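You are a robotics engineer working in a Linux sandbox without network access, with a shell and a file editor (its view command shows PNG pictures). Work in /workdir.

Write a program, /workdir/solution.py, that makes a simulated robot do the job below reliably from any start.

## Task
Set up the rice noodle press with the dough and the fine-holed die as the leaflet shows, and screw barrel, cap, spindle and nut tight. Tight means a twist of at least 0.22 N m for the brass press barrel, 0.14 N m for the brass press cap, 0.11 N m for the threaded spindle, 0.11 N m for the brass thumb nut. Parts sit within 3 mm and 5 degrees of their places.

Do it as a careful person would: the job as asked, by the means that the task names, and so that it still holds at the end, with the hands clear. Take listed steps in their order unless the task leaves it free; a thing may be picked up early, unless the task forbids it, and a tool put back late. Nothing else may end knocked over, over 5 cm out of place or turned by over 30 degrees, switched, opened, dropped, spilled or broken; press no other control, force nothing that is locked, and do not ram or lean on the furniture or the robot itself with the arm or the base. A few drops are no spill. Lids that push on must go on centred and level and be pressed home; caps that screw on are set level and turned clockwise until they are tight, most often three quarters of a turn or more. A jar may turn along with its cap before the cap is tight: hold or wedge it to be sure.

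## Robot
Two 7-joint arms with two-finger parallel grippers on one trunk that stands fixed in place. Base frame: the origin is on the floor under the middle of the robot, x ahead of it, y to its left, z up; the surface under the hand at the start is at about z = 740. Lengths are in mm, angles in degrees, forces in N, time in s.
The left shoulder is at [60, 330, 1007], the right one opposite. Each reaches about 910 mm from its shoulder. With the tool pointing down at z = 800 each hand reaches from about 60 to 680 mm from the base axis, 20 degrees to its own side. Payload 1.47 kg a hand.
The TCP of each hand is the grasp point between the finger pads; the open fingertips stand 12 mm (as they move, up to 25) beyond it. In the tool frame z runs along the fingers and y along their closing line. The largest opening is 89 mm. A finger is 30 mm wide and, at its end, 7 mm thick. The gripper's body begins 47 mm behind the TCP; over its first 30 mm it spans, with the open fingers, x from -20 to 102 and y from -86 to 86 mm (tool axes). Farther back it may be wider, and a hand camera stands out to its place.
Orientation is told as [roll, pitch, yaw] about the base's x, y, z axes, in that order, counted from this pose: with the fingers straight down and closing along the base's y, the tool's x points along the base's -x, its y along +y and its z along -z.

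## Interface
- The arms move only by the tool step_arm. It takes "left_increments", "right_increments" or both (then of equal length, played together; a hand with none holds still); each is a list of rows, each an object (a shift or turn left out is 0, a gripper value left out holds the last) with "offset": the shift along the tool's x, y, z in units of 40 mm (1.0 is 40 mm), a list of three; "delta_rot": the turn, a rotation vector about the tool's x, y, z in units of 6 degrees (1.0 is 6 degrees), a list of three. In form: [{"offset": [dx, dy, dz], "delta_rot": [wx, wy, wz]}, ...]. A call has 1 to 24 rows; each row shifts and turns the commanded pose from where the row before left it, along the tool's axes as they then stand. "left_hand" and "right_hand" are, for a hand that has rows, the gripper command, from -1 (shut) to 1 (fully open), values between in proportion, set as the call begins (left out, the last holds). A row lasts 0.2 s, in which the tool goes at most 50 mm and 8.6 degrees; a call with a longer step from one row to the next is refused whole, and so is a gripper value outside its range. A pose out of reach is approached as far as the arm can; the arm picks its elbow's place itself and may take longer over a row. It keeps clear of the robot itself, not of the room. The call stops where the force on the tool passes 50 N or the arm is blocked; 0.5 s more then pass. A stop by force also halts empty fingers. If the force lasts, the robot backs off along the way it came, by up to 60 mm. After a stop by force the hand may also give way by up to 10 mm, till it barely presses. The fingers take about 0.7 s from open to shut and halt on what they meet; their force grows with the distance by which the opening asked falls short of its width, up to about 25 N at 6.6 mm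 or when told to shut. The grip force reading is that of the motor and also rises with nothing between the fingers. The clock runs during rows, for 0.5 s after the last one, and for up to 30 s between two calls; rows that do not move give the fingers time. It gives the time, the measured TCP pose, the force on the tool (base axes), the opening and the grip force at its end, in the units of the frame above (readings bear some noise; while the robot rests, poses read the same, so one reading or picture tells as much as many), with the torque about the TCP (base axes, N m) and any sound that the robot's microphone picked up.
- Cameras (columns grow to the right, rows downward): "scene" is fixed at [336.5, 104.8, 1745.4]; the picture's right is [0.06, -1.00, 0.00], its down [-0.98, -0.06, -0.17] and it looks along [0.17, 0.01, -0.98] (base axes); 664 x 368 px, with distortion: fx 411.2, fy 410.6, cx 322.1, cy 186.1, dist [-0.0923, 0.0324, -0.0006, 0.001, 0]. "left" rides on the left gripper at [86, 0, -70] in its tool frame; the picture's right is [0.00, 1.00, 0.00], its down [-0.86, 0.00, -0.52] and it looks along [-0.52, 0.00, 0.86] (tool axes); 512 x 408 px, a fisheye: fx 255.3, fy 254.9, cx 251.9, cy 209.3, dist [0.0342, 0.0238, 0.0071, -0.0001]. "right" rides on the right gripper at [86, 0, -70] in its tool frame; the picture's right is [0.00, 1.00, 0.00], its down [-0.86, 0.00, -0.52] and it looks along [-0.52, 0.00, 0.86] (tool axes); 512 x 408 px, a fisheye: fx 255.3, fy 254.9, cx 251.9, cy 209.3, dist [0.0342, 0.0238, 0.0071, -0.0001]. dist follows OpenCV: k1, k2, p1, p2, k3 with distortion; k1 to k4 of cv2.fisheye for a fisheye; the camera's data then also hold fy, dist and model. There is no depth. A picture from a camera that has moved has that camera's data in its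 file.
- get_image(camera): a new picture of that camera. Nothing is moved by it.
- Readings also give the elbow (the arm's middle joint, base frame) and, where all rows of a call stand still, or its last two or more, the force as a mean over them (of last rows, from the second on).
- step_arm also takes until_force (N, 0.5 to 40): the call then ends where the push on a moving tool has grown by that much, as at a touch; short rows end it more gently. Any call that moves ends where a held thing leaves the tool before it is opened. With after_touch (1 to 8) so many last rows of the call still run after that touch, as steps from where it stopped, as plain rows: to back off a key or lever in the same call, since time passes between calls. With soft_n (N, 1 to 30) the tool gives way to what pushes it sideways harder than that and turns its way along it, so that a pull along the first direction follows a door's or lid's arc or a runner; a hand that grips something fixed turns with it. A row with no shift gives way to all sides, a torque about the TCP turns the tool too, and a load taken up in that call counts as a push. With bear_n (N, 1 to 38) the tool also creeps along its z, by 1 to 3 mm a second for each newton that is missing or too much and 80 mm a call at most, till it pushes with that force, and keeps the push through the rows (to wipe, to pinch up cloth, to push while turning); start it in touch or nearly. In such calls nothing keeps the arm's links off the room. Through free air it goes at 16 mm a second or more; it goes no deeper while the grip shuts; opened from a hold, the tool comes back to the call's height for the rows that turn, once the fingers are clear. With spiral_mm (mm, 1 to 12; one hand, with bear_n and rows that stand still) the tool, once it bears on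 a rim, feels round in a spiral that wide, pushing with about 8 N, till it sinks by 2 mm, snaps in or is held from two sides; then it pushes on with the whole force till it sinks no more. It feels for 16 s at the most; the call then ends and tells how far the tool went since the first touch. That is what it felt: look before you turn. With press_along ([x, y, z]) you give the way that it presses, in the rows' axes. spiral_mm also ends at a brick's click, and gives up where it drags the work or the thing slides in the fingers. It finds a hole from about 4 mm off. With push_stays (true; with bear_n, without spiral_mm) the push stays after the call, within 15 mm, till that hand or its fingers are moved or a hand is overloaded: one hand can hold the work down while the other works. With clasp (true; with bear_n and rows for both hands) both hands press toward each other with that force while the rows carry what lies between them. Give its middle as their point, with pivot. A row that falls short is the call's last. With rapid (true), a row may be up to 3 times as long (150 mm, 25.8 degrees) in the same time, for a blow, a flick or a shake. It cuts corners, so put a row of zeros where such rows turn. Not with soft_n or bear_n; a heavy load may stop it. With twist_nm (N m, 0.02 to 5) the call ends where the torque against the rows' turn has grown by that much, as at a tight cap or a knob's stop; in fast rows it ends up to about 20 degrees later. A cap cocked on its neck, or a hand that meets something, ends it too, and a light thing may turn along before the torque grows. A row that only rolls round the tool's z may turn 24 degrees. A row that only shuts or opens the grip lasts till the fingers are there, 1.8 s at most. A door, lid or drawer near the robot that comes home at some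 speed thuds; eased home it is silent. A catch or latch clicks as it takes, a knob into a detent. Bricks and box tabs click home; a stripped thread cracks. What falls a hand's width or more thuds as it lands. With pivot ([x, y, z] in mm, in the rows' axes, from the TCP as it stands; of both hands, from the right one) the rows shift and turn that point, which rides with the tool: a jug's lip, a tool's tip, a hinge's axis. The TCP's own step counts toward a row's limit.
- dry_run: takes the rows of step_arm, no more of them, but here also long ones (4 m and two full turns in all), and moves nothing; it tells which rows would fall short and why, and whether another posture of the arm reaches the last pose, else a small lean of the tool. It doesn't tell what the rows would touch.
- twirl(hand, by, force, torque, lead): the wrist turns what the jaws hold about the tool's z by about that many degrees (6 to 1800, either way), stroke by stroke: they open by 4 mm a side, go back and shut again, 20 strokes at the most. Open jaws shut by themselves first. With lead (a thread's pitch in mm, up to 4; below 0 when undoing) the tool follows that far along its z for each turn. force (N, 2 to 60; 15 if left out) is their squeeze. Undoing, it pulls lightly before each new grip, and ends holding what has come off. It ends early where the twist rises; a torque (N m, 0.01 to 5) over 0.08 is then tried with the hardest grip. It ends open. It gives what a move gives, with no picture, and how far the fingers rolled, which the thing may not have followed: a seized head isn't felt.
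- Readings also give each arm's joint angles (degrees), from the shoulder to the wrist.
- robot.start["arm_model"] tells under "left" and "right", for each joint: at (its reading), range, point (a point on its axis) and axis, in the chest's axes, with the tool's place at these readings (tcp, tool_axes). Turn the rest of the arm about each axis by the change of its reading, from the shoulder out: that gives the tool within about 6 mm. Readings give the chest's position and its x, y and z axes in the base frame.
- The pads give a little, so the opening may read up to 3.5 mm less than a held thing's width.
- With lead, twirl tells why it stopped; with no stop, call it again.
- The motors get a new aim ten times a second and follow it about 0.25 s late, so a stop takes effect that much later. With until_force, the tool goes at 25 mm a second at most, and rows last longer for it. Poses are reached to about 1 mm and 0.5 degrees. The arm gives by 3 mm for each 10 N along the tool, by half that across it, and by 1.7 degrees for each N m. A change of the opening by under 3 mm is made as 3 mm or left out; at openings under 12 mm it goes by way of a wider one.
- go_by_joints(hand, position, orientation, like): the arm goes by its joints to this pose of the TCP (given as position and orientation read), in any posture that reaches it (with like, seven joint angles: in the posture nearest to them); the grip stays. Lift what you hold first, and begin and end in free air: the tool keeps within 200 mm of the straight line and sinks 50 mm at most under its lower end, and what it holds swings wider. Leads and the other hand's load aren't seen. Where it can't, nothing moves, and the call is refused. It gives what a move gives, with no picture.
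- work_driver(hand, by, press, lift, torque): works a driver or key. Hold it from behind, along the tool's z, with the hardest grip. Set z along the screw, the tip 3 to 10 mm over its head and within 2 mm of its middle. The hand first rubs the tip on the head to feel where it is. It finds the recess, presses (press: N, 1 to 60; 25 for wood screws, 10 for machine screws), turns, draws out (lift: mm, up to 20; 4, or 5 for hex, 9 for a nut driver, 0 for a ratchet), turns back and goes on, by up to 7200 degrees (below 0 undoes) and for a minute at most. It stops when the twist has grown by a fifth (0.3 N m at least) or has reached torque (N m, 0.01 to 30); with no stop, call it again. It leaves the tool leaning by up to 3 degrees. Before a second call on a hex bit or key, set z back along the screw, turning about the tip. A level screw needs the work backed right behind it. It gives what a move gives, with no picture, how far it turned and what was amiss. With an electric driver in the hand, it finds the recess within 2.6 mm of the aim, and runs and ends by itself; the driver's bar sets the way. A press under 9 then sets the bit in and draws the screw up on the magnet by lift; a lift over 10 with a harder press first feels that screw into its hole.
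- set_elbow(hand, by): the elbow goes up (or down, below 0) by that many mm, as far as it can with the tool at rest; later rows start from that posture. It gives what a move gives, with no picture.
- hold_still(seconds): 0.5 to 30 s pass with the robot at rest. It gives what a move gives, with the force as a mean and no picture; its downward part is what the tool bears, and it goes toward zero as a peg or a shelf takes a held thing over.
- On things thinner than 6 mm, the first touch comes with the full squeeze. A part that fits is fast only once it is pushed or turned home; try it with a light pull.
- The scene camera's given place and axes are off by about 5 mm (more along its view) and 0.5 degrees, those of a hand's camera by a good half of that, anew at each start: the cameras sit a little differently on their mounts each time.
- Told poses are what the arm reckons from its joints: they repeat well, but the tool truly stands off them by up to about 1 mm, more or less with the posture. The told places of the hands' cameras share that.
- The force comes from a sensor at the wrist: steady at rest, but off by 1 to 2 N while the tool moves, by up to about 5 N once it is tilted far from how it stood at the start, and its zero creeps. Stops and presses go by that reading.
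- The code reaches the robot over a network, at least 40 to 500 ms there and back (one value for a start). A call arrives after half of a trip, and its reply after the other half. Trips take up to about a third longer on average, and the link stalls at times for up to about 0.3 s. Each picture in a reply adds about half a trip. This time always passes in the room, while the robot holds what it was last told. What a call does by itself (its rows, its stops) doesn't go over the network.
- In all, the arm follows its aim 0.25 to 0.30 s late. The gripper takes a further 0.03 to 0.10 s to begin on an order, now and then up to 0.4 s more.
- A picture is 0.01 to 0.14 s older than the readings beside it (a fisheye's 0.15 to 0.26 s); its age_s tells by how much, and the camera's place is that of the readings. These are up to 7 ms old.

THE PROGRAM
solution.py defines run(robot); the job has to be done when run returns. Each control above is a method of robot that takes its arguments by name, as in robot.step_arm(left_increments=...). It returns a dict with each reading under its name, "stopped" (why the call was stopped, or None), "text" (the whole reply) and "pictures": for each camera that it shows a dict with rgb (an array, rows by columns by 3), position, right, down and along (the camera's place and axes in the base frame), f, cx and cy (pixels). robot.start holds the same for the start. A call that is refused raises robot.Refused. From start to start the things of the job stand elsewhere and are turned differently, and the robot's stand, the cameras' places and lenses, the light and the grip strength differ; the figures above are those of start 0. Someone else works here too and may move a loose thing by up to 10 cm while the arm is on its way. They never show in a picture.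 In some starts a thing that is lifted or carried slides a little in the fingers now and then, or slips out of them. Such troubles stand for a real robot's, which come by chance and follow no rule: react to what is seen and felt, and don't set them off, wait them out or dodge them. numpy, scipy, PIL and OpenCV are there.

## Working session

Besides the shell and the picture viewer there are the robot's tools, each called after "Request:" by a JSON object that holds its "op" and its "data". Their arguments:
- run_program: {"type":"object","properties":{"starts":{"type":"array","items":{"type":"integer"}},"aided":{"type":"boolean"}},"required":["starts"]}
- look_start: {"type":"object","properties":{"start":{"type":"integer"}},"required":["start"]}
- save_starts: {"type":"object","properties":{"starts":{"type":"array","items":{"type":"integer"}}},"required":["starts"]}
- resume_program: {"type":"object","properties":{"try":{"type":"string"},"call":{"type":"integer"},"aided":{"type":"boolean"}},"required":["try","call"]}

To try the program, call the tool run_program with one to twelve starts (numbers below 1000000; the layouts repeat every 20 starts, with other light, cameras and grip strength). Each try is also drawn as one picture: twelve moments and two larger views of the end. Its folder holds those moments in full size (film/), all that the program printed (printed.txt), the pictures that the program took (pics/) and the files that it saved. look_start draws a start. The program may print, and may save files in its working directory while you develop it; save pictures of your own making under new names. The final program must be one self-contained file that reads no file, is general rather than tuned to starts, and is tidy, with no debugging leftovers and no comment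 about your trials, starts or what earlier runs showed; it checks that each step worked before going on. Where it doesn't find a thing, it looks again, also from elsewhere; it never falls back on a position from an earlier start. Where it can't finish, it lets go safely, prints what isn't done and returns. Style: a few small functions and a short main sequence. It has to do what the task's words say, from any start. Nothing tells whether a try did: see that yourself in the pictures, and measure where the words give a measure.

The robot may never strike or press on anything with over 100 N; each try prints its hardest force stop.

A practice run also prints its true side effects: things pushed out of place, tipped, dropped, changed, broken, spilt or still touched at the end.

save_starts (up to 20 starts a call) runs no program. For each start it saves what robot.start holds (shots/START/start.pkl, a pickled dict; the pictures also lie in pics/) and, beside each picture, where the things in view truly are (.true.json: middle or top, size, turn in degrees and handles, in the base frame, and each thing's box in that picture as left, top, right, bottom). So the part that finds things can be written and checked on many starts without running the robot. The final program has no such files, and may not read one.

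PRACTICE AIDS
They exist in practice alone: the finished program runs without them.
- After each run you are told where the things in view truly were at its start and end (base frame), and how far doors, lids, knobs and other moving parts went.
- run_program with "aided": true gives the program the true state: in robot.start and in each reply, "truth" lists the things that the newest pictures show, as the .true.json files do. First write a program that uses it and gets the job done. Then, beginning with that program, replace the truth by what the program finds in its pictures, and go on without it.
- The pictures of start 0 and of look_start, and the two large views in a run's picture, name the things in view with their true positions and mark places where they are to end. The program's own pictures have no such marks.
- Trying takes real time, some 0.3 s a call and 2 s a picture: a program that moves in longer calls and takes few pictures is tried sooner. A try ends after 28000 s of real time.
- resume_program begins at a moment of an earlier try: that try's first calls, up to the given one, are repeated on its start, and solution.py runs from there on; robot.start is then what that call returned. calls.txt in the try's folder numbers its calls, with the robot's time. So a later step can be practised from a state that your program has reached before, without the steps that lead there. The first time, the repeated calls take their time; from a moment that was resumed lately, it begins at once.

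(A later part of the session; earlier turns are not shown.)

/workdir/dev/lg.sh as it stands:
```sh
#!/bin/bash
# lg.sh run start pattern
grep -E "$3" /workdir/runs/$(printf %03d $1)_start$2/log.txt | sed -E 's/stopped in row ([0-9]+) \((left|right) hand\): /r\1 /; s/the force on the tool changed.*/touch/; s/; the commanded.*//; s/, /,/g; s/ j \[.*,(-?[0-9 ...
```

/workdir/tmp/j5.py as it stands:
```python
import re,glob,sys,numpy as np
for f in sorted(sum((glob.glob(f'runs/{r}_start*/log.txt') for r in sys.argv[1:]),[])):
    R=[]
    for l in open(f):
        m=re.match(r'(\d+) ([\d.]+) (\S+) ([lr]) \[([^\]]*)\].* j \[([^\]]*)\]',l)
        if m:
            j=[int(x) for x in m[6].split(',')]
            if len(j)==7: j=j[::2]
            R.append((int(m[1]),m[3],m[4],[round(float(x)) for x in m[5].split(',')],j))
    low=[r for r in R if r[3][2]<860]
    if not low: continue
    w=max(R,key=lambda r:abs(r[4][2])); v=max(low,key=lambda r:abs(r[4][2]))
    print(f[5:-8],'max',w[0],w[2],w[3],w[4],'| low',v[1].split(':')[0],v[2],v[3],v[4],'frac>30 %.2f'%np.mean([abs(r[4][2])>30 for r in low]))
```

Request:
{"op": "run_program", "data": {"starts": [121,120,33,37,38,23,25,27,30,116,115,109], "aided": true}}

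```text
start 121: the program ran to its end; ended at 1255 s after 663 calls; force stops 0; side effects: none; picture: runs/032_start121/film.png
truly, at the start (base frame, mm): three-legged press stand middle [530.0, 16.0, 787.0], turned -90.0 degrees; fine-holed die middle [327.0, 115.0, 763.0], turned 95.0 degrees; rice dough roll middle [474.0, 167.0, 771.0], turned 112.0 degrees; steel piston middle [665.0, -63.0, 755.0], turned 158.0 degrees; press crank middle [447.0, -124.0, 765.0], turned 89.0 degrees; brass press barrel middle [609.0, 198.0, 785.0], turned 23.0 degrees; brass press cap middle [544.0, -125.0, 757.0], turned 15.0 degrees; threaded spindle middle [340.0, -45.0, 796.0], turned 95.0 degrees; brass thumb nut middle [683.0, 96.0, 747.0], turned 32.0 degrees; tiffin fork middle [406.0, 318.0, 811.0], turned -90.0 degrees; tiffin spoon middle [342.0, 318.0, 811.0], turned -90.0 degrees; star die middle [321.0, 197.0, 763.0], turned 95.0 degrees; small steel saucer middle [474.0, 167.0, 745.0], turned 112.0 degrees; wooden cutlery block middle [374.0, 320.0, 758.0], turned -90.0 degrees; wide-holed die middle [334.0, 33.0, 763.0], turned 95.0 degrees; wooden die board middle [330.0, 79.0, 758.0], turned -85.0 degrees
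truly, at the end (base frame, mm): three-legged press stand middle [581.0, 58.0, 787.0], turned -89.0 degrees; press crank middle [549.0, 78.0, 1009.0], turned 142.0 degrees; brass press barrel middle [576.0, 58.0, 868.0], turned 117.0 degrees; brass press cap middle [576.0, 58.0, 918.0], turned -107.0 degrees; threaded spindle middle [576.0, 58.0, 957.0], turned -124.0 degrees; brass thumb nut middle [576.0, 58.0, 1002.0], turned 106.0 degrees; tiffin fork middle [406.0, 318.0, 811.0], turned -90.0 degrees; tiffin spoon middle [342.0, 318.0, 811.0], turned -90.0 degrees; folded blue t-shirt middle [389.0, -387.0, 771.0], turned -89.0 degrees; sauce cup middle [434.0, 422.0, 755.0], turned 90.0 degrees; stew cup middle [434.0, 508.0, 755.0], turned 90.0 degrees; folded blue t-shirt middle [399.0, -383.0, 750.0], turned -91.0 degrees; teal cup lid middle [349.0, 422.0, 746.0], turned 90.0 degrees; teal cup lid middle [349.0, 508.0, 746.0], turned 90.0 degrees; wooden cutlery block middle [374.0, 320.0, 758.0], turned -90.0 degrees; tiffin carrier frame middle [529.0, 625.0, 838.0], turned -90.0 degrees
TROUBLE 24 29.3 :survey>calibrate the views of the stand disagree
TROUBLE 389 596.4 nut:pick>pick_upright>settle the hand does not get to its place
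TROUBLE 490 860.1 nut:pick>pick_toppled>close_on the fingers did not close on the nut
calls 663 time 1254.4 cpu 104

start 120: the program ran to its end; ended at 864 s after 476 calls; force stops 0; side effects: none; picture: runs/032_start120/film.png
truly, at the start (base frame, mm): three-legged press stand middle [625.0, 89.0, 787.0], turned -87.0 degrees; fine-holed die middle [380.0, 205.0, 763.0], turned 85.0 degrees; rice dough roll middle [480.0, 137.0, 771.0], turned 93.0 degrees; steel piston middle [672.0, -47.0, 755.0], turned -137.0 degrees; press crank middle [490.0, 27.0, 765.0], turned -97.0 degrees; brass press barrel middle [625.0, 240.0, 785.0], turned 24.0 degrees; brass press cap middle [562.0, -47.0, 757.0], turned -11.0 degrees; threaded spindle middle [366.0, 45.0, 796.0], turned 85.0 degrees; brass thumb nut middle [449.0, -106.0, 747.0], turned 103.0 degrees; folded blue t-shirt middle [439.0, -337.0, 771.0], turned -89.0 degrees; tiffin fork middle [456.0, 368.0, 811.0], turned -90.0 degrees; tiffin spoon middle [392.0, 368.0, 811.0], turned -90.0 degrees; folded blue t-shirt middle [449.0, -332.0, 750.0], turned -91.0 degrees; wide-holed die middle [373.0, 123.0, 763.0], turned 85.0 degrees; star die middle [386.0, 287.0, 763.0], turned 85.0 degrees; wooden die board middle [376.0, 169.0, 758.0], turned -95.0 degrees
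truly, at the end (base frame, mm): three-legged press stand middle [625.0, 89.0, 787.0], turned -87.0 degrees; press crank middle [630.0, 121.0, 1009.0], turned 74.0 degrees; brass press barrel middle [621.0, 89.0, 868.0], turned 144.0 degrees; brass press cap middle [621.0, 89.0, 918.0], turned -156.0 degrees; threaded spindle middle [621.0, 89.0, 957.0], turned -104.0 degrees; brass thumb nut middle [621.0, 89.0, 1002.0], turned -78.0 degrees; tiffin spoon middle [392.0, 368.0, 811.0], turned -90.0 degrees; tiffin fork middle [456.0, 368.0, 811.0], turned -90.0 degrees; folded blue t-shirt middle [439.0, -337.0, 771.0], turned -89.0 degrees; wooden cutlery block middle [424.0, 370.0, 758.0], turned -90.0 degrees; teal cup lid middle [399.0, 472.0, 746.0], turned 90.0 degrees; sauce cup middle [484.0, 472.0, 755.0], turned 90.0 degrees; teal cup lid middle [399.0, 558.0, 746.0], turned 90.0 degrees; stew cup middle [484.0, 558.0, 755.0], turned 90.0 degrees; folded blue t-shirt middle [449.0, -332.0, 750.0], turned -91.0 degrees; star die middle [387.0, 287.0, 763.0], turned 85.0 degrees
calls 476 time 863.7 cpu 16

start 33: the program ran to its end; ended at 651 s after 450 calls; force stops 0; side effects: none; picture: runs/032_start33/film.png
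truly, at the start (base frame, mm): three-legged press stand middle [545.0, -81.0, 787.0], turned -85.0 degrees; fine-holed die middle [330.0, 20.0, 763.0], turned 93.0 degrees; rice dough roll middle [434.0, 83.0, 771.0], turned 97.0 degrees; steel piston middle [612.0, -233.0, 755.0], turned 91.0 degrees; press crank middle [408.0, -60.0, 765.0], turned 84.0 degrees; brass press barrel middle [568.0, 62.0, 785.0], turned -27.0 degrees; brass press cap middle [511.0, -226.0, 757.0], turned -127.0 degrees; threaded spindle middle [339.0, -140.0, 796.0], turned 93.0 degrees; brass thumb nut middle [625.0, 181.0, 747.0], turned -138.0 degrees; tiffin spoon middle [342.0, 218.0, 811.0], turned -90.0 degrees; tiffin fork middle [406.0, 218.0, 811.0], turned -90.0 degrees; star die middle [326.0, 102.0, 763.0], turned 93.0 degrees; wooden cutlery block middle [374.0, 220.0, 758.0], turned -90.0 degrees; small steel saucer middle [434.0, 83.0, 745.0], turned 97.0 degrees; folded blue t-shirt middle [389.0, -487.0, 771.0], turned -89.0 degrees; wide-holed die middle [335.0, -61.0, 763.0], turned 93.0 degrees
truly, at the end (base frame, mm): three-legged press stand middle [545.0, -81.0, 787.0], turned -85.0 degrees; press crank middle [552.0, -113.0, 1009.0], turned -70.0 degrees; brass press barrel middle [540.0, -81.0, 868.0], turned 100.0 degrees; brass press cap middle [540.0, -81.0, 918.0], turned 109.0 degrees; threaded spindle middle [540.0, -81.0, 957.0], turned 112.0 degrees; brass thumb nut middle [540.0, -81.0, 1002.0], turned 108.0 degrees; folded blue t-shirt middle [389.0, -487.0, 771.0], turned -89.0 degrees; tiffin carrier frame middle [529.0, 525.0, 838.0], turned -90.0 degrees; stew cup middle [434.0, 408.0, 755.0], turned 90.0 degrees; carrier handle middle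 [394.0, 525.0, 764.0], turned -90.0 degrees; folded blue t-shirt middle [399.0, -482.0, 750.0], turned -91.0 degrees; teal cup lid middle [349.0, 408.0, 746.0], turned 90.0 degrees; tiffin fork middle [406.0, 218.0, 811.0], turned -90.0 degrees; sauce cup middle [434.0, 322.0, 755.0], turned 90.0 degrees; tiffin spoon middle [342.0, 218.0, 811.0], turned -90.0 degrees; teal cup lid middle [349.0, 322.0, 746.0], turned 90.0 degrees
SLID 189 252.7 piston:bring_to_press>line_up>look [-0.   0.   4.4] [0. 0. 0.]
calls 450 time 651.0 cpu 15

start 37: the program ran to its end; ended at 688 s after 453 calls; force stops 0; side effects: none; picture: runs/032_start37/film.png
truly, at the start (base frame, mm): three-legged press stand middle [602.0, -8.0, 787.0], turned 5.0 degrees; fine-holed die middle [369.0, 77.0, 763.0], turned 87.0 degrees; rice dough roll middle [476.0, 143.0, 771.0], turned 87.0 degrees; steel piston middle [456.0, -63.0, 755.0], turned -75.0 degrees; press crank middle [523.0, -155.0, 765.0], turned -148.0 degrees; brass press barrel middle [622.0, 143.0, 785.0], turned -36.0 degrees; brass press cap middle [680.0, -163.0, 757.0], turned -19.0 degrees; threaded spindle middle [362.0, -84.0, 796.0], turned 87.0 degrees; brass thumb nut middle [379.0, 224.0, 747.0], turned -85.0 degrees; tiffin fork middle [456.0, 318.0, 811.0], turned -90.0 degrees; tiffin spoon middle [392.0, 318.0, 811.0], turned -90.0 degrees; star die middle [373.0, 159.0, 763.0], turned 87.0 degrees; small steel saucer middle [476.0, 143.0, 745.0], turned 87.0 degrees; wooden cutlery block middle [424.0, 320.0, 758.0], turned -90.0 degrees; wooden die board middle [368.0, 41.0, 758.0], turned -93.0 degrees; wide-holed die middle [365.0, -5.0, 763.0], turned 87.0 degrees
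truly, at the end (base frame, mm): three-legged press stand middle [602.0, -8.0, 787.0], turned 5.0 degrees; press crank middle [608.0, -46.0, 1009.0], turned -82.0 degrees; brass press barrel middle [603.0, -12.0, 868.0], turned 99.0 degrees; brass press cap middle [603.0, -12.0, 918.0], turned -112.0 degrees; threaded spindle middle [603.0, -12.0, 957.0], turned -79.0 degrees; brass thumb nut middle [603.0, -12.0, 1002.0], turned 131.0 degrees; tiffin spoon middle [392.0, 318.0, 811.0], turned -90.0 degrees; tiffin fork middle [456.0, 318.0, 811.0], turned -90.0 degrees; folded blue t-shirt middle [439.0, -387.0, 771.0], turned -89.0 degrees; teal cup lid middle [399.0, 422.0, 746.0], turned 90.0 degrees; sauce cup middle [484.0, 422.0, 755.0], turned 90.0 degrees; teal cup lid middle [399.0, 508.0, 746.0], turned 90.0 degrees; folded blue t-shirt middle [449.0, -382.0, 750.0], turned -91.0 degrees; stew cup middle [484.0, 508.0, 755.0], turned 90.0 degrees; wooden cutlery block middle [424.0, 320.0, 758.0], turned -90.0 degrees; carrier handle middle [444.0, 625.0, 764.0], turned -90.0 degrees
calls 453 time 688.0 cpu 15

start 38: the program ran to its end; ended at 714 s after 477 calls; force stops 0; side effects: none; picture: runs/032_start38/film.png
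truly, at the start (base frame, mm): three-legged press stand middle [566.0, 84.0, 787.0], turned -97.0 degrees; fine-holed die middle [341.0, 133.0, 763.0], turned 90.0 degrees; rice dough roll middle [459.0, 230.0, 771.0], turned 90.0 degrees; steel piston middle [420.0, 95.0, 755.0], turned 13.0 degrees; press crank middle [340.0, -146.0, 765.0], turned 48.0 degrees; brass press barrel middle [615.0, 239.0, 785.0], turned 21.0 degrees; brass press cap middle [531.0, -80.0, 757.0], turned 91.0 degrees; threaded spindle middle [342.0, -28.0, 796.0], turned 90.0 degrees; brass thumb nut middle [278.0, -59.0, 747.0], turned 163.0 degrees; tiffin fork middle [406.0, 368.0, 811.0], turned -90.0 degrees; tiffin spoon middle [342.0, 368.0, 811.0], turned -90.0 degrees; star die middle [341.0, 215.0, 763.0], turned 90.0 degrees; small steel saucer middle [459.0, 230.0, 745.0], turned 90.0 degrees; wooden die board middle [342.0, 97.0, 758.0], turned -90.0 degrees; wide-holed die middle [342.0, 51.0, 763.0], turned 90.0 degrees; wooden cutlery block middle [374.0, 370.0, 758.0], turned -90.0 degrees
truly, at the end (base frame, mm): three-legged press stand middle [566.0, 84.0, 787.0], turned -97.0 degrees; press crank middle [584.0, 110.0, 1009.0], turned 47.0 degrees; brass press barrel middle [561.0, 84.0, 868.0], turned 129.0 degrees; brass press cap middle [561.0, 84.0, 918.0], turned -129.0 degrees; threaded spindle middle [561.0, 85.0, 957.0], turned -130.0 degrees; brass thumb nut middle [561.0, 85.0, 1002.0], turned 143.0 degrees; tiffin fork middle [406.0, 368.0, 811.0], turned -90.0 degrees; tiffin spoon middle [342.0, 368.0, 811.0], turned -90.0 degrees; sauce cup middle [434.0, 472.0, 755.0], turned 90.0 degrees; folded blue t-shirt middle [389.0, -337.0, 771.0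], turned -89.0 degrees; wooden cutlery block middle [374.0, 370.0, 758.0], turned -90.0 degrees; teal cup lid middle [349.0, 472.0, 746.0], turned 90.0 degrees; stew cup middle [434.0, 558.0, 755.0], turned 90.0 degrees; folded blue t-shirt middle [399.0, -333.0, 750.0], turned -91.0 degrees; teal cup lid middle [349.0, 558.0, 746.0], turned 90.0 degrees; tiffin carrier lid middle [524.0, 360.0, 754.0], turned 90.0 degrees
calls 477 time 713.8 cpu 16

start 23: the program ran to its end; ended at 677 s after 452 calls; force stops 0; side effects: none; picture: runs/032_start23/film.png
truly, at the start (base frame, mm): three-legged press stand middle [538.0, 37.0, 787.0], turned -83.0 degrees; fine-holed die middle [386.0, 72.0, 763.0], turned 92.0 degrees; rice dough roll middle [560.0, 191.0, 771.0], turned 93.0 degrees; steel piston middle [634.0, -101.0, 755.0], turned -119.0 degrees; press crank middle [399.0, -196.0, 765.0], turned 129.0 degrees; brass press barrel middle [668.0, 189.0, 785.0], turned -149.0 degrees; brass press cap middle [531.0, -105.0, 757.0], turned 152.0 degrees; threaded spindle middle [391.0, -89.0, 796.0], turned 92.0 degrees; brass thumb nut middle [470.0, 209.0, 747.0], turned 31.0 degrees; tiffin spoon middle [392.0, 318.0, 811.0], turned -90.0 degrees; tiffin fork middle [456.0, 318.0, 811.0], turned -90.0 degrees; star die middle [384.0, 154.0, 763.0], turned 92.0 degrees; wooden cutlery block middle [424.0, 320.0, 758.0], turned -90.0 degrees; small steel saucer middle [560.0, 191.0, 745.0], turned 93.0 degrees; wooden die board middle [387.0, 36.0, 758.0], turned -88.0 degrees; wide-holed die middle [389.0, -10.0, 763.0], turned 92.0 degrees
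truly, at the end (base frame, mm): three-legged press stand middle [538.0, 37.0, 787.0], turned -84.0 degrees; press crank middle [561.0, 16.0, 1009.0], turned -37.0 degrees; brass press barrel middle [534.0, 36.0, 868.0], turned -64.0 degrees; brass press cap middle [534.0, 36.0, 918.0], turned 41.0 degrees; threaded spindle middle [534.0, 36.0, 957.0], turned -124.0 degrees; brass thumb nut middle [534.0, 36.0, 1002.0], turned 156.0 degrees; tiffin spoon middle [392.0, 318.0, 811.0], turned -90.0 degrees; tiffin fork middle [456.0, 318.0, 811.0], turned -90.0 degrees; folded blue t-shirt middle [439.0, -387.0, 771.0], turned -89.0 degrees; teal cup lid middle [399.0, 422.0, 746.0], turned 90.0 degrees; sauce cup middle [484.0, 422.0, 755.0], turned 90.0 degrees; teal cup lid middle [399.0, 508.0, 746.0], turned 90.0 degrees; stew cup middle [484.0, 508.0, 755.0], turned 90.0 degrees; folded blue t-shirt middle [449.0, -383.0, 750.0], turned -91.0 degrees; wooden cutlery block middle [424.0, 320.0, 758.0], turned -90.0 degrees; carrier handle middle [444.0, 625.0, 764.0], turned -90.0 degrees
SLID 116 149.2 barrel:bring_to_press>set_in>look [-0.   0.   2.7] [ 0. -0. -0.]
calls 452 time 676.5 cpu 14

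start 25: the program ran to its end; ended at 801 s after 460 calls; force stops 0; side effects: none; picture: runs/032_start25/film.png
truly, at the start (base frame, mm): three-legged press stand middle [570.0, -63.0, 787.0], turned -83.0 degrees; fine-holed die middle [338.0, 17.0, 763.0], turned 94.0 degrees; rice dough roll middle [468.0, 84.0, 771.0], turned 82.0 degrees; steel piston middle [626.0, -217.0, 755.0], turned -112.0 degrees; press crank middle [404.0, -268.0, 765.0], turned 40.0 degrees; brass press barrel middle [596.0, 65.0, 785.0], turned 178.0 degrees; brass press cap middle [543.0, -233.0, 757.0], turned -72.0 degrees; threaded spindle middle [349.0, -144.0, 796.0], turned 94.0 degrees; brass thumb nut middle [446.0, -39.0, 747.0], turned 61.0 degrees; tiffin fork middle [406.0, 218.0, 811.0], turned -90.0 degrees; tiffin spoon middle [342.0, 218.0, 811.0], turned -90.0 degrees; star die middle [332.0, 99.0, 763.0], turned 94.0 degrees; folded blue t-shirt middle [389.0, -487.0, 771.0], turned -89.0 degrees; wide-holed die middle [343.0, -65.0, 763.0], turned 94.0 degrees; wooden die board middle [340.0, -19.0, 758.0], turned -86.0 degrees; small steel saucer middle [468.0, 84.0, 745.0], turned 82.0 degrees
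truly, at the end (base frame, mm): three-legged press stand middle [570.0, -63.0, 787.0], turned -83.0 degrees; fine-holed die middle [565.0, -63.0, 821.0], turned 86.0 degrees; rice dough roll middle [564.0, -65.0, 850.0], turned 72.0 degrees; steel piston middle [566.0, -64.0, 893.0], turned -100.0 degrees; press crank middle [590.0, -88.0, 1009.0], turned -46.0 degrees; brass press barrel middle [566.0, -64.0, 868.0], turned 2.0 degrees; brass press cap middle [566.0, -64.0, 918.0], turned -168.0 degrees; threaded spindle middle [566.0, -64.0, 957.0], turned -133.0 degrees; brass thumb nut middle [566.0, -64.0, 1002.0], turned 24.0 degrees; folded blue t-shirt middle [389.0, -487.0, 771.0], turned -89.0 degrees; tiffin carrier frame middle [529.0, 525.0, 838.0], turned -90.0 degrees; stew cup middle [434.0, 408.0, 755.0], turned 90.0 degrees; carrier handle middle [394.0, 525.0, 764.0], turned -90.0 degrees; folded blue t-shirt middle [399.0, -483.0, 750.0], turned -91.0 degrees; teal cup lid middle [349.0, 408.0, 746.0], turned 90.0 degrees; tiffin fork middle [406.0, 218.0, 811.0], turned -90.0 degrees
calls 460 time 801.0 cpu 15

start 27: the program ran to its end; ended at 1101 s after 594 calls; force stops 0; side effects: none; picture: runs/032_start27/film.png
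truly, at the start (base frame, mm): three-legged press stand middle [573.0, 18.0, 787.0], turned -90.0 degrees; fine-holed die middle [313.0, 21.0, 763.0], turned 91.0 degrees; rice dough roll middle [487.0, 161.0, 771.0], turned 96.0 degrees; steel piston middle [629.0, -142.0, 755.0], turned -164.0 degrees; press crank middle [399.0, -58.0, 765.0], turned -91.0 degrees; brass press barrel middle [625.0, 161.0, 785.0], turned 130.0 degrees; brass press cap middle [503.0, -120.0, 757.0], turned 121.0 degrees; threaded spindle middle [317.0, -140.0, 796.0], turned 91.0 degrees; brass thumb nut middle [375.0, 194.0, 747.0], turned 112.0 degrees; tiffin fork middle [406.0, 318.0, 811.0], turned -90.0 degrees; tiffin spoon middle [342.0, 318.0, 811.0], turned -90.0 degrees; small steel saucer middle [487.0, 161.0, 745.0], turned 96.0 degrees; star die middle [312.0, 103.0, 763.0], turned 91.0 degrees; wooden cutlery block middle [374.0, 320.0, 758.0], turned -90.0 degrees; tiffin carrier lid middle [524.0, 310.0, 754.0], turned 90.0 degrees; wide-holed die middle [315.0, -61.0, 763.0], turned 91.0 degrees
truly, at the end (base frame, mm): three-legged press stand middle [521.0, 7.0, 787.0], turned -89.0 degrees; press crank middle [517.0, -27.0, 1009.0], turned -90.0 degrees; brass press barrel middle [517.0, 7.0, 868.0], turned 115.0 degrees; brass press cap middle [517.0, 7.0, 918.0], turned 2.0 degrees; threaded spindle middle [517.0, 7.0, 957.0], turned 3.0 degrees; brass thumb nut middle [517.0, 7.0, 1002.0], turned -134.0 degrees; tiffin fork middle [406.0, 318.0, 811.0], turned -90.0 degrees; tiffin spoon middle [342.0, 318.0, 811.0], turned -90.0 degrees; folded blue t-shirt middle [389.0, -387.0, 771.0], turned -89.0 degrees; sauce cup middle [434.0, 422.0, 755.0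], turned 90.0 degrees; stew cup middle [434.0, 508.0, 755.0], turned 90.0 degrees; teal cup lid middle [349.0, 422.0, 746.0], turned 90.0 degrees; folded blue t-shirt middle [399.0, -382.0, 750.0], turned -91.0 degrees; teal cup lid middle [349.0, 508.0, 746.0], turned 90.0 degrees; wooden cutlery block middle [374.0, 320.0, 758.0], turned -90.0 degrees; tiffin carrier frame middle [529.0, 625.0, 838.0], turned -90.0 degrees
TROUBLE 24 34.3 :survey>calibrate the views of the stand disagree
TROUBLE 161 258.7 barrel:bring_to_press>line_up>travel stopped in row 5 (left hand): the held thing left the tool; 
calls 594 time 1101.3 cpu 58

start 30: the program ran to its end; ended at 745 s after 479 calls; force stops 0; side effects: none; picture: runs/032_start30/film.png
truly, at the start (base frame, mm): three-legged press stand middle [638.0, -25.0, 787.0], turned -90.0 degrees; fine-holed die middle [425.0, 44.0, 763.0], turned 89.0 degrees; rice dough roll middle [612.0, 130.0, 771.0], turned 99.0 degrees; steel piston middle [700.0, -180.0, 755.0], turned 29.0 degrees; press crank middle [506.0, -244.0, 765.0], turned 58.0 degrees; brass press barrel middle [716.0, 151.0, 785.0], turned 60.0 degrees; brass press cap middle [607.0, -152.0, 757.0], turned -67.0 degrees; threaded spindle middle [421.0, -117.0, 796.0], turned 89.0 degrees; brass thumb nut middle [751.0, -52.0, 747.0], turned -99.0 degrees; tiffin spoon middle [442.0, 268.0, 811.0], turned -90.0 degrees; star die middle [426.0, 126.0, 763.0], turned 89.0 degrees; tiffin fork middle [506.0, 268.0, 811.0], turned -90.0 degrees; wide-holed die middle [423.0, -38.0, 763.0], turned 89.0 degrees; wooden die board middle [424.0, 8.0, 758.0], turned -91.0 degrees; folded blue t-shirt middle [489.0, -436.0, 771.0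], turned -89.0 degrees; wooden cutlery block middle [474.0, 270.0, 758.0], turned -90.0 degrees
truly, at the end (base frame, mm): three-legged press stand middle [638.0, -25.0, 787.0], turned -90.0 degrees; fine-holed die middle [634.0, -24.0, 821.0], turned 77.0 degrees; rice dough roll middle [632.0, -26.0, 850.0], turned 70.0 degrees; steel piston middle [635.0, -24.0, 893.0], turned 49.0 degrees; press crank middle [623.0, 7.0, 1009.0], turned 109.0 degrees; brass press barrel middle [634.0, -25.0, 868.0], turned -130.0 degrees; brass press cap middle [634.0, -25.0, 918.0], turned -164.0 degrees; threaded spindle middle [634.0, -25.0, 957.0], turned -159.0 degrees; brass thumb nut middle [634.0, -25.0, 1002.0], turned 21.0 degrees; tiffin spoon middle [442.0, 268.0, 811.0], turned -90.0 degrees; folded blue t-shirt middle [489.0, -436.0, 771.0], turned -89.0 degrees; tiffin fork middle [506.0, 268.0, 811.0], turned -90.0 degrees; teal cup lid middle [449.0, 458.0, 746.0], turned 90.0 degrees; teal cup lid middle [449.0, 372.0, 746.0], turned 90.0 degrees; folded blue t-shirt middle [499.0, -432.0, 750.0], turned -91.0 degrees; stew cup middle [534.0, 458.0, 755.0], turned 90.0 degrees
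calls 479 time 745.1 cpu 15

start 116: the program ran to its end; ended at 712 s after 447 calls; force stops 0; side effects: none; picture: runs/032_start116/film.png
truly, at the start (base frame, mm): three-legged press stand middle [500.0, 21.0, 787.0], turned -94.0 degrees; fine-holed die middle [342.0, 70.0, 763.0], turned 92.0 degrees; rice dough roll middle [502.0, 186.0, 771.0], turned 85.0 degrees; steel piston middle [642.0, -55.0, 755.0], turned -134.0 degrees; press crank middle [414.0, -126.0, 765.0], turned 77.0 degrees; brass press barrel middle [625.0, 195.0, 785.0], turned 26.0 degrees; brass press cap middle [485.0, -104.0, 757.0], turned 90.0 degrees; threaded spindle middle [347.0, -91.0, 796.0], turned 92.0 degrees; brass thumb nut middle [627.0, 36.0, 747.0], turned -15.0 degrees; tiffin spoon middle [342.0, 318.0, 811.0], turned -90.0 degrees; tiffin fork middle [406.0, 318.0, 811.0], turned -90.0 degrees; wide-holed die middle [344.0, -12.0, 763.0], turned 92.0 degrees; star die middle [340.0, 152.0, 763.0], turned 92.0 degrees; folded blue t-shirt middle [389.0, -387.0, 771.0], turned -89.0 degrees; folded blue t-shirt middle [399.0, -382.0, 750.0], turned -91.0 degrees; wooden die board middle [343.0, 34.0, 758.0], turned -88.0 degrees
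truly, at the end (base frame, mm): three-legged press stand middle [500.0, 21.0, 787.0], turned -94.0 degrees; steel piston middle [496.0, 21.0, 893.0], turned -117.0 degrees; press crank middle [472.0, 46.0, 1009.0], turned 133.0 degrees; brass press barrel middle [496.0, 21.0, 868.0], turned -100.0 degrees; brass press cap middle [496.0, 21.0, 918.0], turned -4.0 degrees; threaded spindle middle [496.0, 21.0, 957.0], turned -134.0 degrees; brass thumb nut middle [496.0, 21.0, 1002.0], turned -9.0 degrees; tiffin fork middle [406.0, 318.0, 811.0], turned -90.0 degrees; tiffin spoon middle [342.0, 318.0, 811.0], turned -90.0 degrees; folded blue t-shirt middle [389.0, -387.0, 771.0], turned -89.0 degrees; sauce cup middle [434.0, 422.0, 755.0], turned 90.0 degrees; stew cup middle [434.0, 508.0, 755.0], turned 90.0 degrees; folded blue t-shirt middle [399.0, -382.0, 750.0], turned -91.0 degrees; teal cup lid middle [349.0, 422.0, 746.0], turned 90.0 degrees; teal cup lid middle [349.0, 508.0, 746.0], turned 90.0 degrees; wooden cutlery block middle [374.0, 320.0, 758.0], turned -90.0 degrees
calls 447 time 712.2 cpu 14

start 115: the program ran to its end; ended at 1014 s after 512 calls; force stops 0; side effects: none; picture: runs/032_start115/film.png
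truly, at the start (base frame, mm): three-legged press stand middle [606.0, -24.0, 787.0], turned -86.0 degrees; fine-holed die middle [381.0, -21.0, 763.0], turned 84.0 degrees; rice dough roll middle [492.0, 138.0, 771.0], turned 87.0 degrees; steel piston middle [686.0, -177.0, 755.0], turned 58.0 degrees; press crank middle [469.0, -128.0, 765.0], turned -104.0 degrees; brass press barrel middle [614.0, 151.0, 785.0], turned 101.0 degrees; brass press cap middle [561.0, -165.0, 757.0], turned 73.0 degrees; threaded spindle middle [365.0, -181.0, 796.0], turned 84.0 degrees; brass thumb nut middle [681.0, 124.0, 747.0], turned 40.0 degrees; wide-holed die middle [373.0, -103.0, 763.0], turned 84.0 degrees; wooden die board middle [377.0, -57.0, 758.0], turned -96.0 degrees; tiffin spoon middle [392.0, 268.0, 811.0], turned -90.0 degrees; tiffin fork middle [456.0, 268.0, 811.0], turned -90.0 degrees; star die middle [389.0, 60.0, 763.0], turned 84.0 degrees; wooden cutlery block middle [424.0, 270.0, 758.0], turned -90.0 degrees; folded blue t-shirt middle [439.0, -437.0, 771.0], turned -89.0 degrees
truly, at the end (base frame, mm): three-legged press stand middle [606.0, -24.0, 787.0], turned -86.0 degrees; press crank middle [600.0, -59.0, 1009.0], turned -94.0 degrees; brass press barrel middle [602.0, -25.0, 868.0], turned -160.0 degrees; brass press cap middle [602.0, -25.0, 918.0], turned -52.0 degrees; threaded spindle middle [602.0, -25.0, 957.0], turned -1.0 degrees; brass thumb nut middle [602.0, -25.0, 1002.0], turned 82.0 degrees; folded blue t-shirt middle [439.0, -437.0, 771.0], turned -89.0 degrees; tiffin spoon middle [392.0, 268.0, 811.0], turned -90.0 degrees; tiffin fork middle [456.0, 268.0, 811.0], turned -90.0 degrees; teal cup lid middle [399.0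, 458.0, 746.0], turned 90.0 degrees; folded blue t-shirt middle [449.0, -432.0, 750.0], turned -91.0 degrees; stew cup middle [484.0, 458.0, 755.0], turned 90.0 degrees; teal cup lid middle [399.0, 372.0, 746.0], turned 90.0 degrees; sauce cup middle [484.0, 372.0, 755.0], turned 90.0 degrees; carrier handle middle [444.0, 575.0, 764.0], turned -90.0 degrees; tiffin carrier frame middle [579.0, 575.0, 838.0], turned -90.0 degrees
TROUBLE 359 662.0 nut:bring_to_press>line_up>travel stopped in row 6 (left hand): the held thing left the tool; 
calls 512 time 1013.9 cpu 47

start 109: the program ran to its end; ended at 695 s after 469 calls; force stops 0; side effects: none; picture: runs/032_start109/film.png
truly, at the start (base frame, mm): three-legged press stand middle [548.0, 30.0, 787.0], turned 76.0 degrees; fine-holed die middle [327.0, 48.0, 763.0], turned 95.0 degrees; rice dough roll middle [468.0, 190.0, 771.0], turned 94.0 degrees; steel piston middle [570.0, -130.0, 755.0], turned -103.0 degrees; press crank middle [409.0, -14.0, 765.0], turned 99.0 degrees; brass press barrel middle [636.0, 239.0, 785.0], turned -96.0 degrees; brass press cap middle [478.0, -122.0, 757.0], turned -37.0 degrees; threaded spindle middle [341.0, -113.0, 796.0], turned 95.0 degrees; brass thumb nut middle [345.0, 244.0, 747.0], turned -18.0 degrees; tiffin fork middle [406.0, 318.0, 811.0], turned -90.0 degrees; tiffin spoon middle [342.0, 318.0, 811.0], turned -90.0 degrees; star die middle [319.0, 129.0, 763.0], turned 95.0 degrees; small steel saucer middle [468.0, 190.0, 745.0], turned 94.0 degrees; wooden cutlery block middle [374.0, 320.0, 758.0], turned -90.0 degrees; wide-holed die middle [334.0, -34.0, 763.0], turned 95.0 degrees; tiffin carrier lid middle [524.0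, 310.0, 754.0], turned 90.0 degrees
truly, at the end (base frame, mm): three-legged press stand middle [577.0, -25.0, 787.0], turned 77.0 degrees; press crank middle [608.0, -47.0, 1010.0], turned -39.0 degrees; brass press barrel middle [581.0, -26.0, 868.0], turned -21.0 degrees; brass press cap middle [581.0, -26.0, 918.0], turned -128.0 degrees; threaded spindle middle [581.0, -26.0, 957.0], turned 144.0 degrees; brass thumb nut middle [581.0, -26.0, 1002.0], turned 165.0 degrees; tiffin fork middle [406.0, 318.0, 811.0], turned -90.0 degrees; tiffin spoon middle [342.0, 318.0, 811.0], turned -90.0 degrees; folded blue t-shirt middle [389.0, -387.0, 771.0], turned -89.0 degrees; sauce cup middle [434.0, 422.0, 755.0], turned 90.0 degrees; stew cup middle [434.0, 508.0, 755.0], turned 90.0 degrees; teal cup lid middle [349.0, 422.0, 746.0], turned 90.0 degrees; folded blue t-shirt middle [399.0, -382.0, 750.0], turned -91.0 degrees; teal cup lid middle [349.0, 508.0, 746.0], turned 90.0 degrees; wooden cutlery block middle [374.0, 320.0, 758.0], turned -90.0 degrees; tiffin carrier frame middle [529.0, 625.0, 838.0], turned -90.0 degrees
TROUBLE 24 27.6 :survey>calibrate the views of the stand disagree
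SLID 365 521.5 crank:bring_to_press>line_up>look [ 1.   0.  -0.5] [-0.   2.5  0. ]
calls 469 time 695.4 cpu 18
```

```bash
cd /workdir && cp dev/main_029.py solution.py; python tmp/j5.py 032; for f in runs/032_start*/printed.txt; do echo $f; cut -c1-170 $f; done; grep -c "leant\|blocked" runs/032_start*/log.txt | grep -v ":0"; grep -c go_by_joints runs/032_start*/calls.txt | grep -v ":0"
```

```text
032_start109 max 162 l [581, -27, 893] [-102, 96, 67, 146] | low nut l [346, 245, 796] [-112, 122, -32, -51] frac>30 0.05
032_start115 max 116 l [602, -24, 899] [-1, 60, -45, -136] | low barrel l [614, 151, 813] [-12, 36, -27, 20] frac>30 0.00
032_start116 max 229 r [495, 21, 931] [-17, 76, -44, -134] | low barrel l [624, 194, 812] [-20, 41, -31, -117] frac>30 0.07
032_start120 max 150 l [621, 89, 894] [-109, 96, 66, 144] | low die l [380, 206, 783] [-64, 91, 48, 32] frac>30 0.13
032_start121 max 507 l [599, 150, 1084] [-22, 118, -80, -176] | low nut l [328, 33, 834] [-76, 129, -54, 101] frac>30 0.38
032_start23 max 142 l [533, 37, 894] [-89, 92, 63, 139] | low die l [387, 72, 784] [-65, 104, 56, 30] frac>30 0.29
032_start25 max 48 r [565, -64, 865] [-29, 90, -72, -118] | low die l [337, 17, 783] [-54, 103, 59, -53] frac>30 0.20
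032_start27 max 223 r [379, -40, 967] [-19, 39, 78, -26] | low barrel l [678, 256, 851] [-128, 106, 61, 112] frac>30 0.35
032_start30 max 152 l [634, -24, 893] [-117, 99, 69, 148] | low die l [426, 44, 783] [-74, 108, 58, 44] frac>30 0.11
032_start33 max 110 l [540, -80, 900] [7, 51, -36, -133] | low barrel l [570, 62, 812] [10, 20, -15, -8] frac>30 0.00
032_start37 max 193 r [501, -10, 781] [-9, 51, -43, -116] | low piston r [501, -10, 781] [-9, 51, -43, -116] frac>30 0.11
032_start38 max 145 l [561, 84, 894] [-95, 92, 63, 139] | low die l [341, 132, 784] [-49, 90, 42, 110] frac>30 0.28
runs/032_start109/printed.txt
TROUBLE 24 27.6 :survey>calibrate the views of the stand disagree
SLID 365 521.5 crank:bring_to_press>line_up>look [ 1.   0.  -0.5] [-0.   2.5  0. ]
calls 469 time 695.4 cpu 18
runs/032_start115/printed.txt
TROUBLE 359 662.0 nut:bring_to_press>line_up>travel stopped in row 6 (left hand): the held thing left the tool; 
calls 512 time 1013.9 cpu 47
runs/032_start116/printed.txt
calls 447 time 712.2 cpu 14
runs/032_start120/printed.txt
calls 476 time 863.7 cpu 16
runs/032_start121/printed.txt
TROUBLE 24 29.3 :survey>calibrate the views of the stand disagree
TROUBLE 389 596.4 nut:pick>pick_upright>settle the hand does not get to its place
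TROUBLE 490 860.1 nut:pick>pick_toppled>close_on the fingers did not close on the nut
calls 663 time 1254.4 cpu 104
runs/032_start23/printed.txt
SLID 116 149.2 barrel:bring_to_press>set_in>look [-0.   0.   2.7] [ 0. -0. -0.]
calls 452 time 676.5 cpu 14
runs/032_start25/printed.txt
calls 460 time 801.0 cpu 15
runs/032_start27/printed.txt
TROUBLE 24 34.3 :survey>calibrate the views of the stand disagree
TROUBLE 161 258.7 barrel:bring_to_press>line_up>travel stopped in row 5 (left hand): the held thing left the tool; 
calls 594 time 1101.3 cpu 58
runs/032_start30/printed.txt
calls 479 time 745.1 cpu 15
runs/032_start33/printed.txt
SLID 189 252.7 piston:bring_to_press>line_up>look [-0.   0.   4.4] [0. 0. 0.]
calls 450 time 651.0 cpu 15
runs/032_start37/printed.txt
calls 453 time 688.0 cpu 15
runs/032_start38/printed.txt
calls 477 time 713.8 cpu 16
runs/032_start121/log.txt:9
```

```bash
cd /workdir && dev/lg.sh 32 121 '^(37[5-9]|38[0-9]|39[0-2]) |leant|blocked|TROUBLE' 330; grep -n "make_handy" runs/032_start121/log.txt | head -3; dev/lg.sh 32 121 '^([0-9]|1[0-9]|2[0-4]) LOOK' 200
```

```text
TROUBLE :survey>calibrate the views of the stand disagree
375 566.9 nut:pick>pick_upright>hover>travel>park>move r [398.3,-449.4,1091.1] [-0.1,-0.1,-89.4] F [0.1,0.2,-0.7] T [-0.05,0.02,0.01] w 88.7 0.1 E [-5.7,-320.0,1296.9] j7 -108
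376 570.7 nut:pick>pick_upright>hover>travel>move l [652.0,107.6,1085.9] [0.0,0.0,-164.9] F [0.2,0.1,-0.6] T [-0.02,0.02,-0.01] w 42.8 0.0 E [278.0,228.2,1183.0] j7 29
377 584.7 nut:pick>pick_upright>hover>travel>move l [682.1,95.6,794.0] [0.0,0.0,-164.8] F [0.3,0.0,-0.5] T [0.0,0.03,-0.01] w 42.8 0.1 E [276.0,174.0,1137.9] j7 20
378 585.6 nut:pick>pick_upright>hover>look l [682.1,95.7,794.0] [0.0,0.0,-164.8] F [0.3,0.1,-0.5] T [-0.01,0.05,-0.01] w 42.8 0.0 E [276.0,174.0,1137.9] j7 20
379 LOOK 56 nut:pick>pick_upright>hover ring [576.5 57.9] -89.0 known [575.9 58.6 0. ] TRUE [683.0,96.0,747.0] bottom 0.0 tilt 0 yaw 32.0 rel [ 0.9 -0.1 47. ]
380 586.8 nut:pick>pick_upright>settle>move l [682.1,95.7,794.0] [0.0,0.0,-165.3] F [0.2,0.0,-0.2] T [-0.01,0.03,-0.02] w 42.8 0.0 E [276.0,174.0,1137.9] j7 20
381 588.5 nut:pick>pick_upright>move l [686.0,96.1,776.4] [0.3,0.3,-164.8] F [0.2,0.0,-0.6] T [0.0,0.03,-0.01] w 42.8 0.1 E [280.9,171.8,1128.0] j7 20 !! the left wrist leant on something,up to 11 N
382 589.4 nut:pick>pick_upright>look l [686.1,96.0,776.5] [0.3,0.4,-164.8] F [0.1,0.0,-0.5] T [0.01,0.01,-0.02] w 42.8 0.0 E [280.9,171.8,1128.0] j7 20 !! the left wrist leant on something,up to 11 N
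383 LOOK 57 nut:pick>pick_upright ring [576.5 57.9] -89.0 known [575.9 58.6 0. ] TRUE [683.0,96.0,747.0] bottom 0.0 tilt 0 yaw 32.0 rel [-3.2 -1. 29.5]
384 590.5 nut:pick>pick_upright>settle>move l [686.5,96.6,776.7] [0.1,0.6,-165.0] F [0.1,-0.1,-0.7] T [0.01,0.0,-0.01] w 42.8 0.1 E [280.1,170.9,1127.9] j7 20 !! the left wrist leant on something,up to 23 N
385 591.6 nut:pick>pick_upright>settle l [685.1,96.2,776.9] [0.4,0.6,-164.8] F [0.2,-0.1,-0.3] T [0.0,0.01,-0.01] w 42.8 0.1 E [279.9,170.9,1130.0] j7 20 !! the left wrist leant on something,up to 30 N
386 592.6 nut:pick>pick_upright>settle l [684.6,95.9,775.5] [0.5,0.1,-165.0] F [0.0,-0.1,-0.1] T [0.01,0.0,-0.01] w 42.8 0.0 E [281.1,170.9,1128.0] j7 19 !! the left wrist leant on something,up to 33 N !! hardest press of base,trunk or arm so far: 33 N
387 593.7 nut:pick>pick_upright>settle l [685.3,96.9,775.8] [0.1,0.3,-165.1] F [0.2,0.2,-0.5] T [-0.03,0.03,-0.01] w 42.8 0.1 E [281.1,170.9,1128.0] j7 19 !! the left wrist leant on something,up to 42 N !! hardest press of base,trunk or arm so far: 42 N
388 595.3 nut:pick>pick_upright>settle l [687.2,97.2,777.3] [0.4,0.7,-164.9] F [0.2,-0.3,-0.5] T [0.03,0.02,-0.01] w 42.8 0.0 E [280.0,169.9,1128.0] j7 19 !! the left wrist leant on something,up to 50 N !! hardest press of base,trunk or arm so far: 50 N !! stops so far: 1 !! r2 the arm was blocked (hand on something outside)
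389 596.4 nut:pick>pick_upright>settle l [686.4,97.0,776.6] [0.3,0.5,-164.7] F [0.2,0.0,-0.4] T [0.01,0.02,-0.01] w 42.8 0.0 E [280.0,169.9,1128.0] j7 19 !! the left wrist leant on something,up to 12 N !! hardest press of base,trunk or arm so far: 50 N !! stops so far: 1
TROUBLE nut:pick>pick_upright>settle the hand does not get to its place
390 599.1 :find_press>fresh_views>look_round>travel>move l [654.6,106.6,1081.0] [0.1,0.2,-164.9] F [0.1,0.2,-0.2] T [-0.03,0.01,-0.01] w 42.8 0.1 E [277.1,220.9,1179.9] j7 26 !! the left wrist leant on something,up to 12 N !! hardest press of base,trunk or arm so far: 50 N !! stops so far: 1
391 603.7 :find_press>fresh_views>look_round>travel>move l [599.7,150.5,1085.4] [0.0,0.1,27.6] F [-0.2,0.0,-0.4] T [0.01,-0.02,0.0] w 88.7 0.1 E [192.0,250.9,1262.1] j7 -141 !! hardest press of base,trunk or arm so far: 50 N !! stops so far: 1
392 604.6 :find_press>fresh_views>look_round>look l [599.7,150.2,1085.1] [0.0,0.1,27.8] F [0.1,0.2,-0.5] T [-0.03,0.01,-0.01] w 88.7 0.2 E [193.0,251.0,1261.0] j7 -140 !! hardest press of base,trunk or arm so far: 50 N !! stops so far: 1
TROUBLE nut:pick>pick_toppled>close_on the fingers did not close on the nut
2 LOOK 0 :survey ring [525.5 16. ] -90.0 known None
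4 LOOK 1 :survey ring [525.5 16. ] -90.0 known None
9 LOOK 2 :survey>calibrate ring [525.5 16. ] -90.0 known [522.6 14.6 0. ]
12 LOOK 3 :survey>calibrate ring [576.5 57.9] -89.0 known [522.6 14.6 0. ]
15 LOOK 4 :survey>calibrate ring [576.5 57.9] -89.0 known [522.6 14.6 0. ]
18 LOOK 5 :survey>calibrate ring [576.5 57.9] -89.0 known [522.6 14.6 0. ]
21 LOOK 6 :survey>calibrate ring [576.5 57.9] -89.0 known [522.6 14.6 0. ]
24 LOOK 7 :survey>calibrate ring [576.5 57.9] -89.0 known [522.6 14.6 0. ]
```

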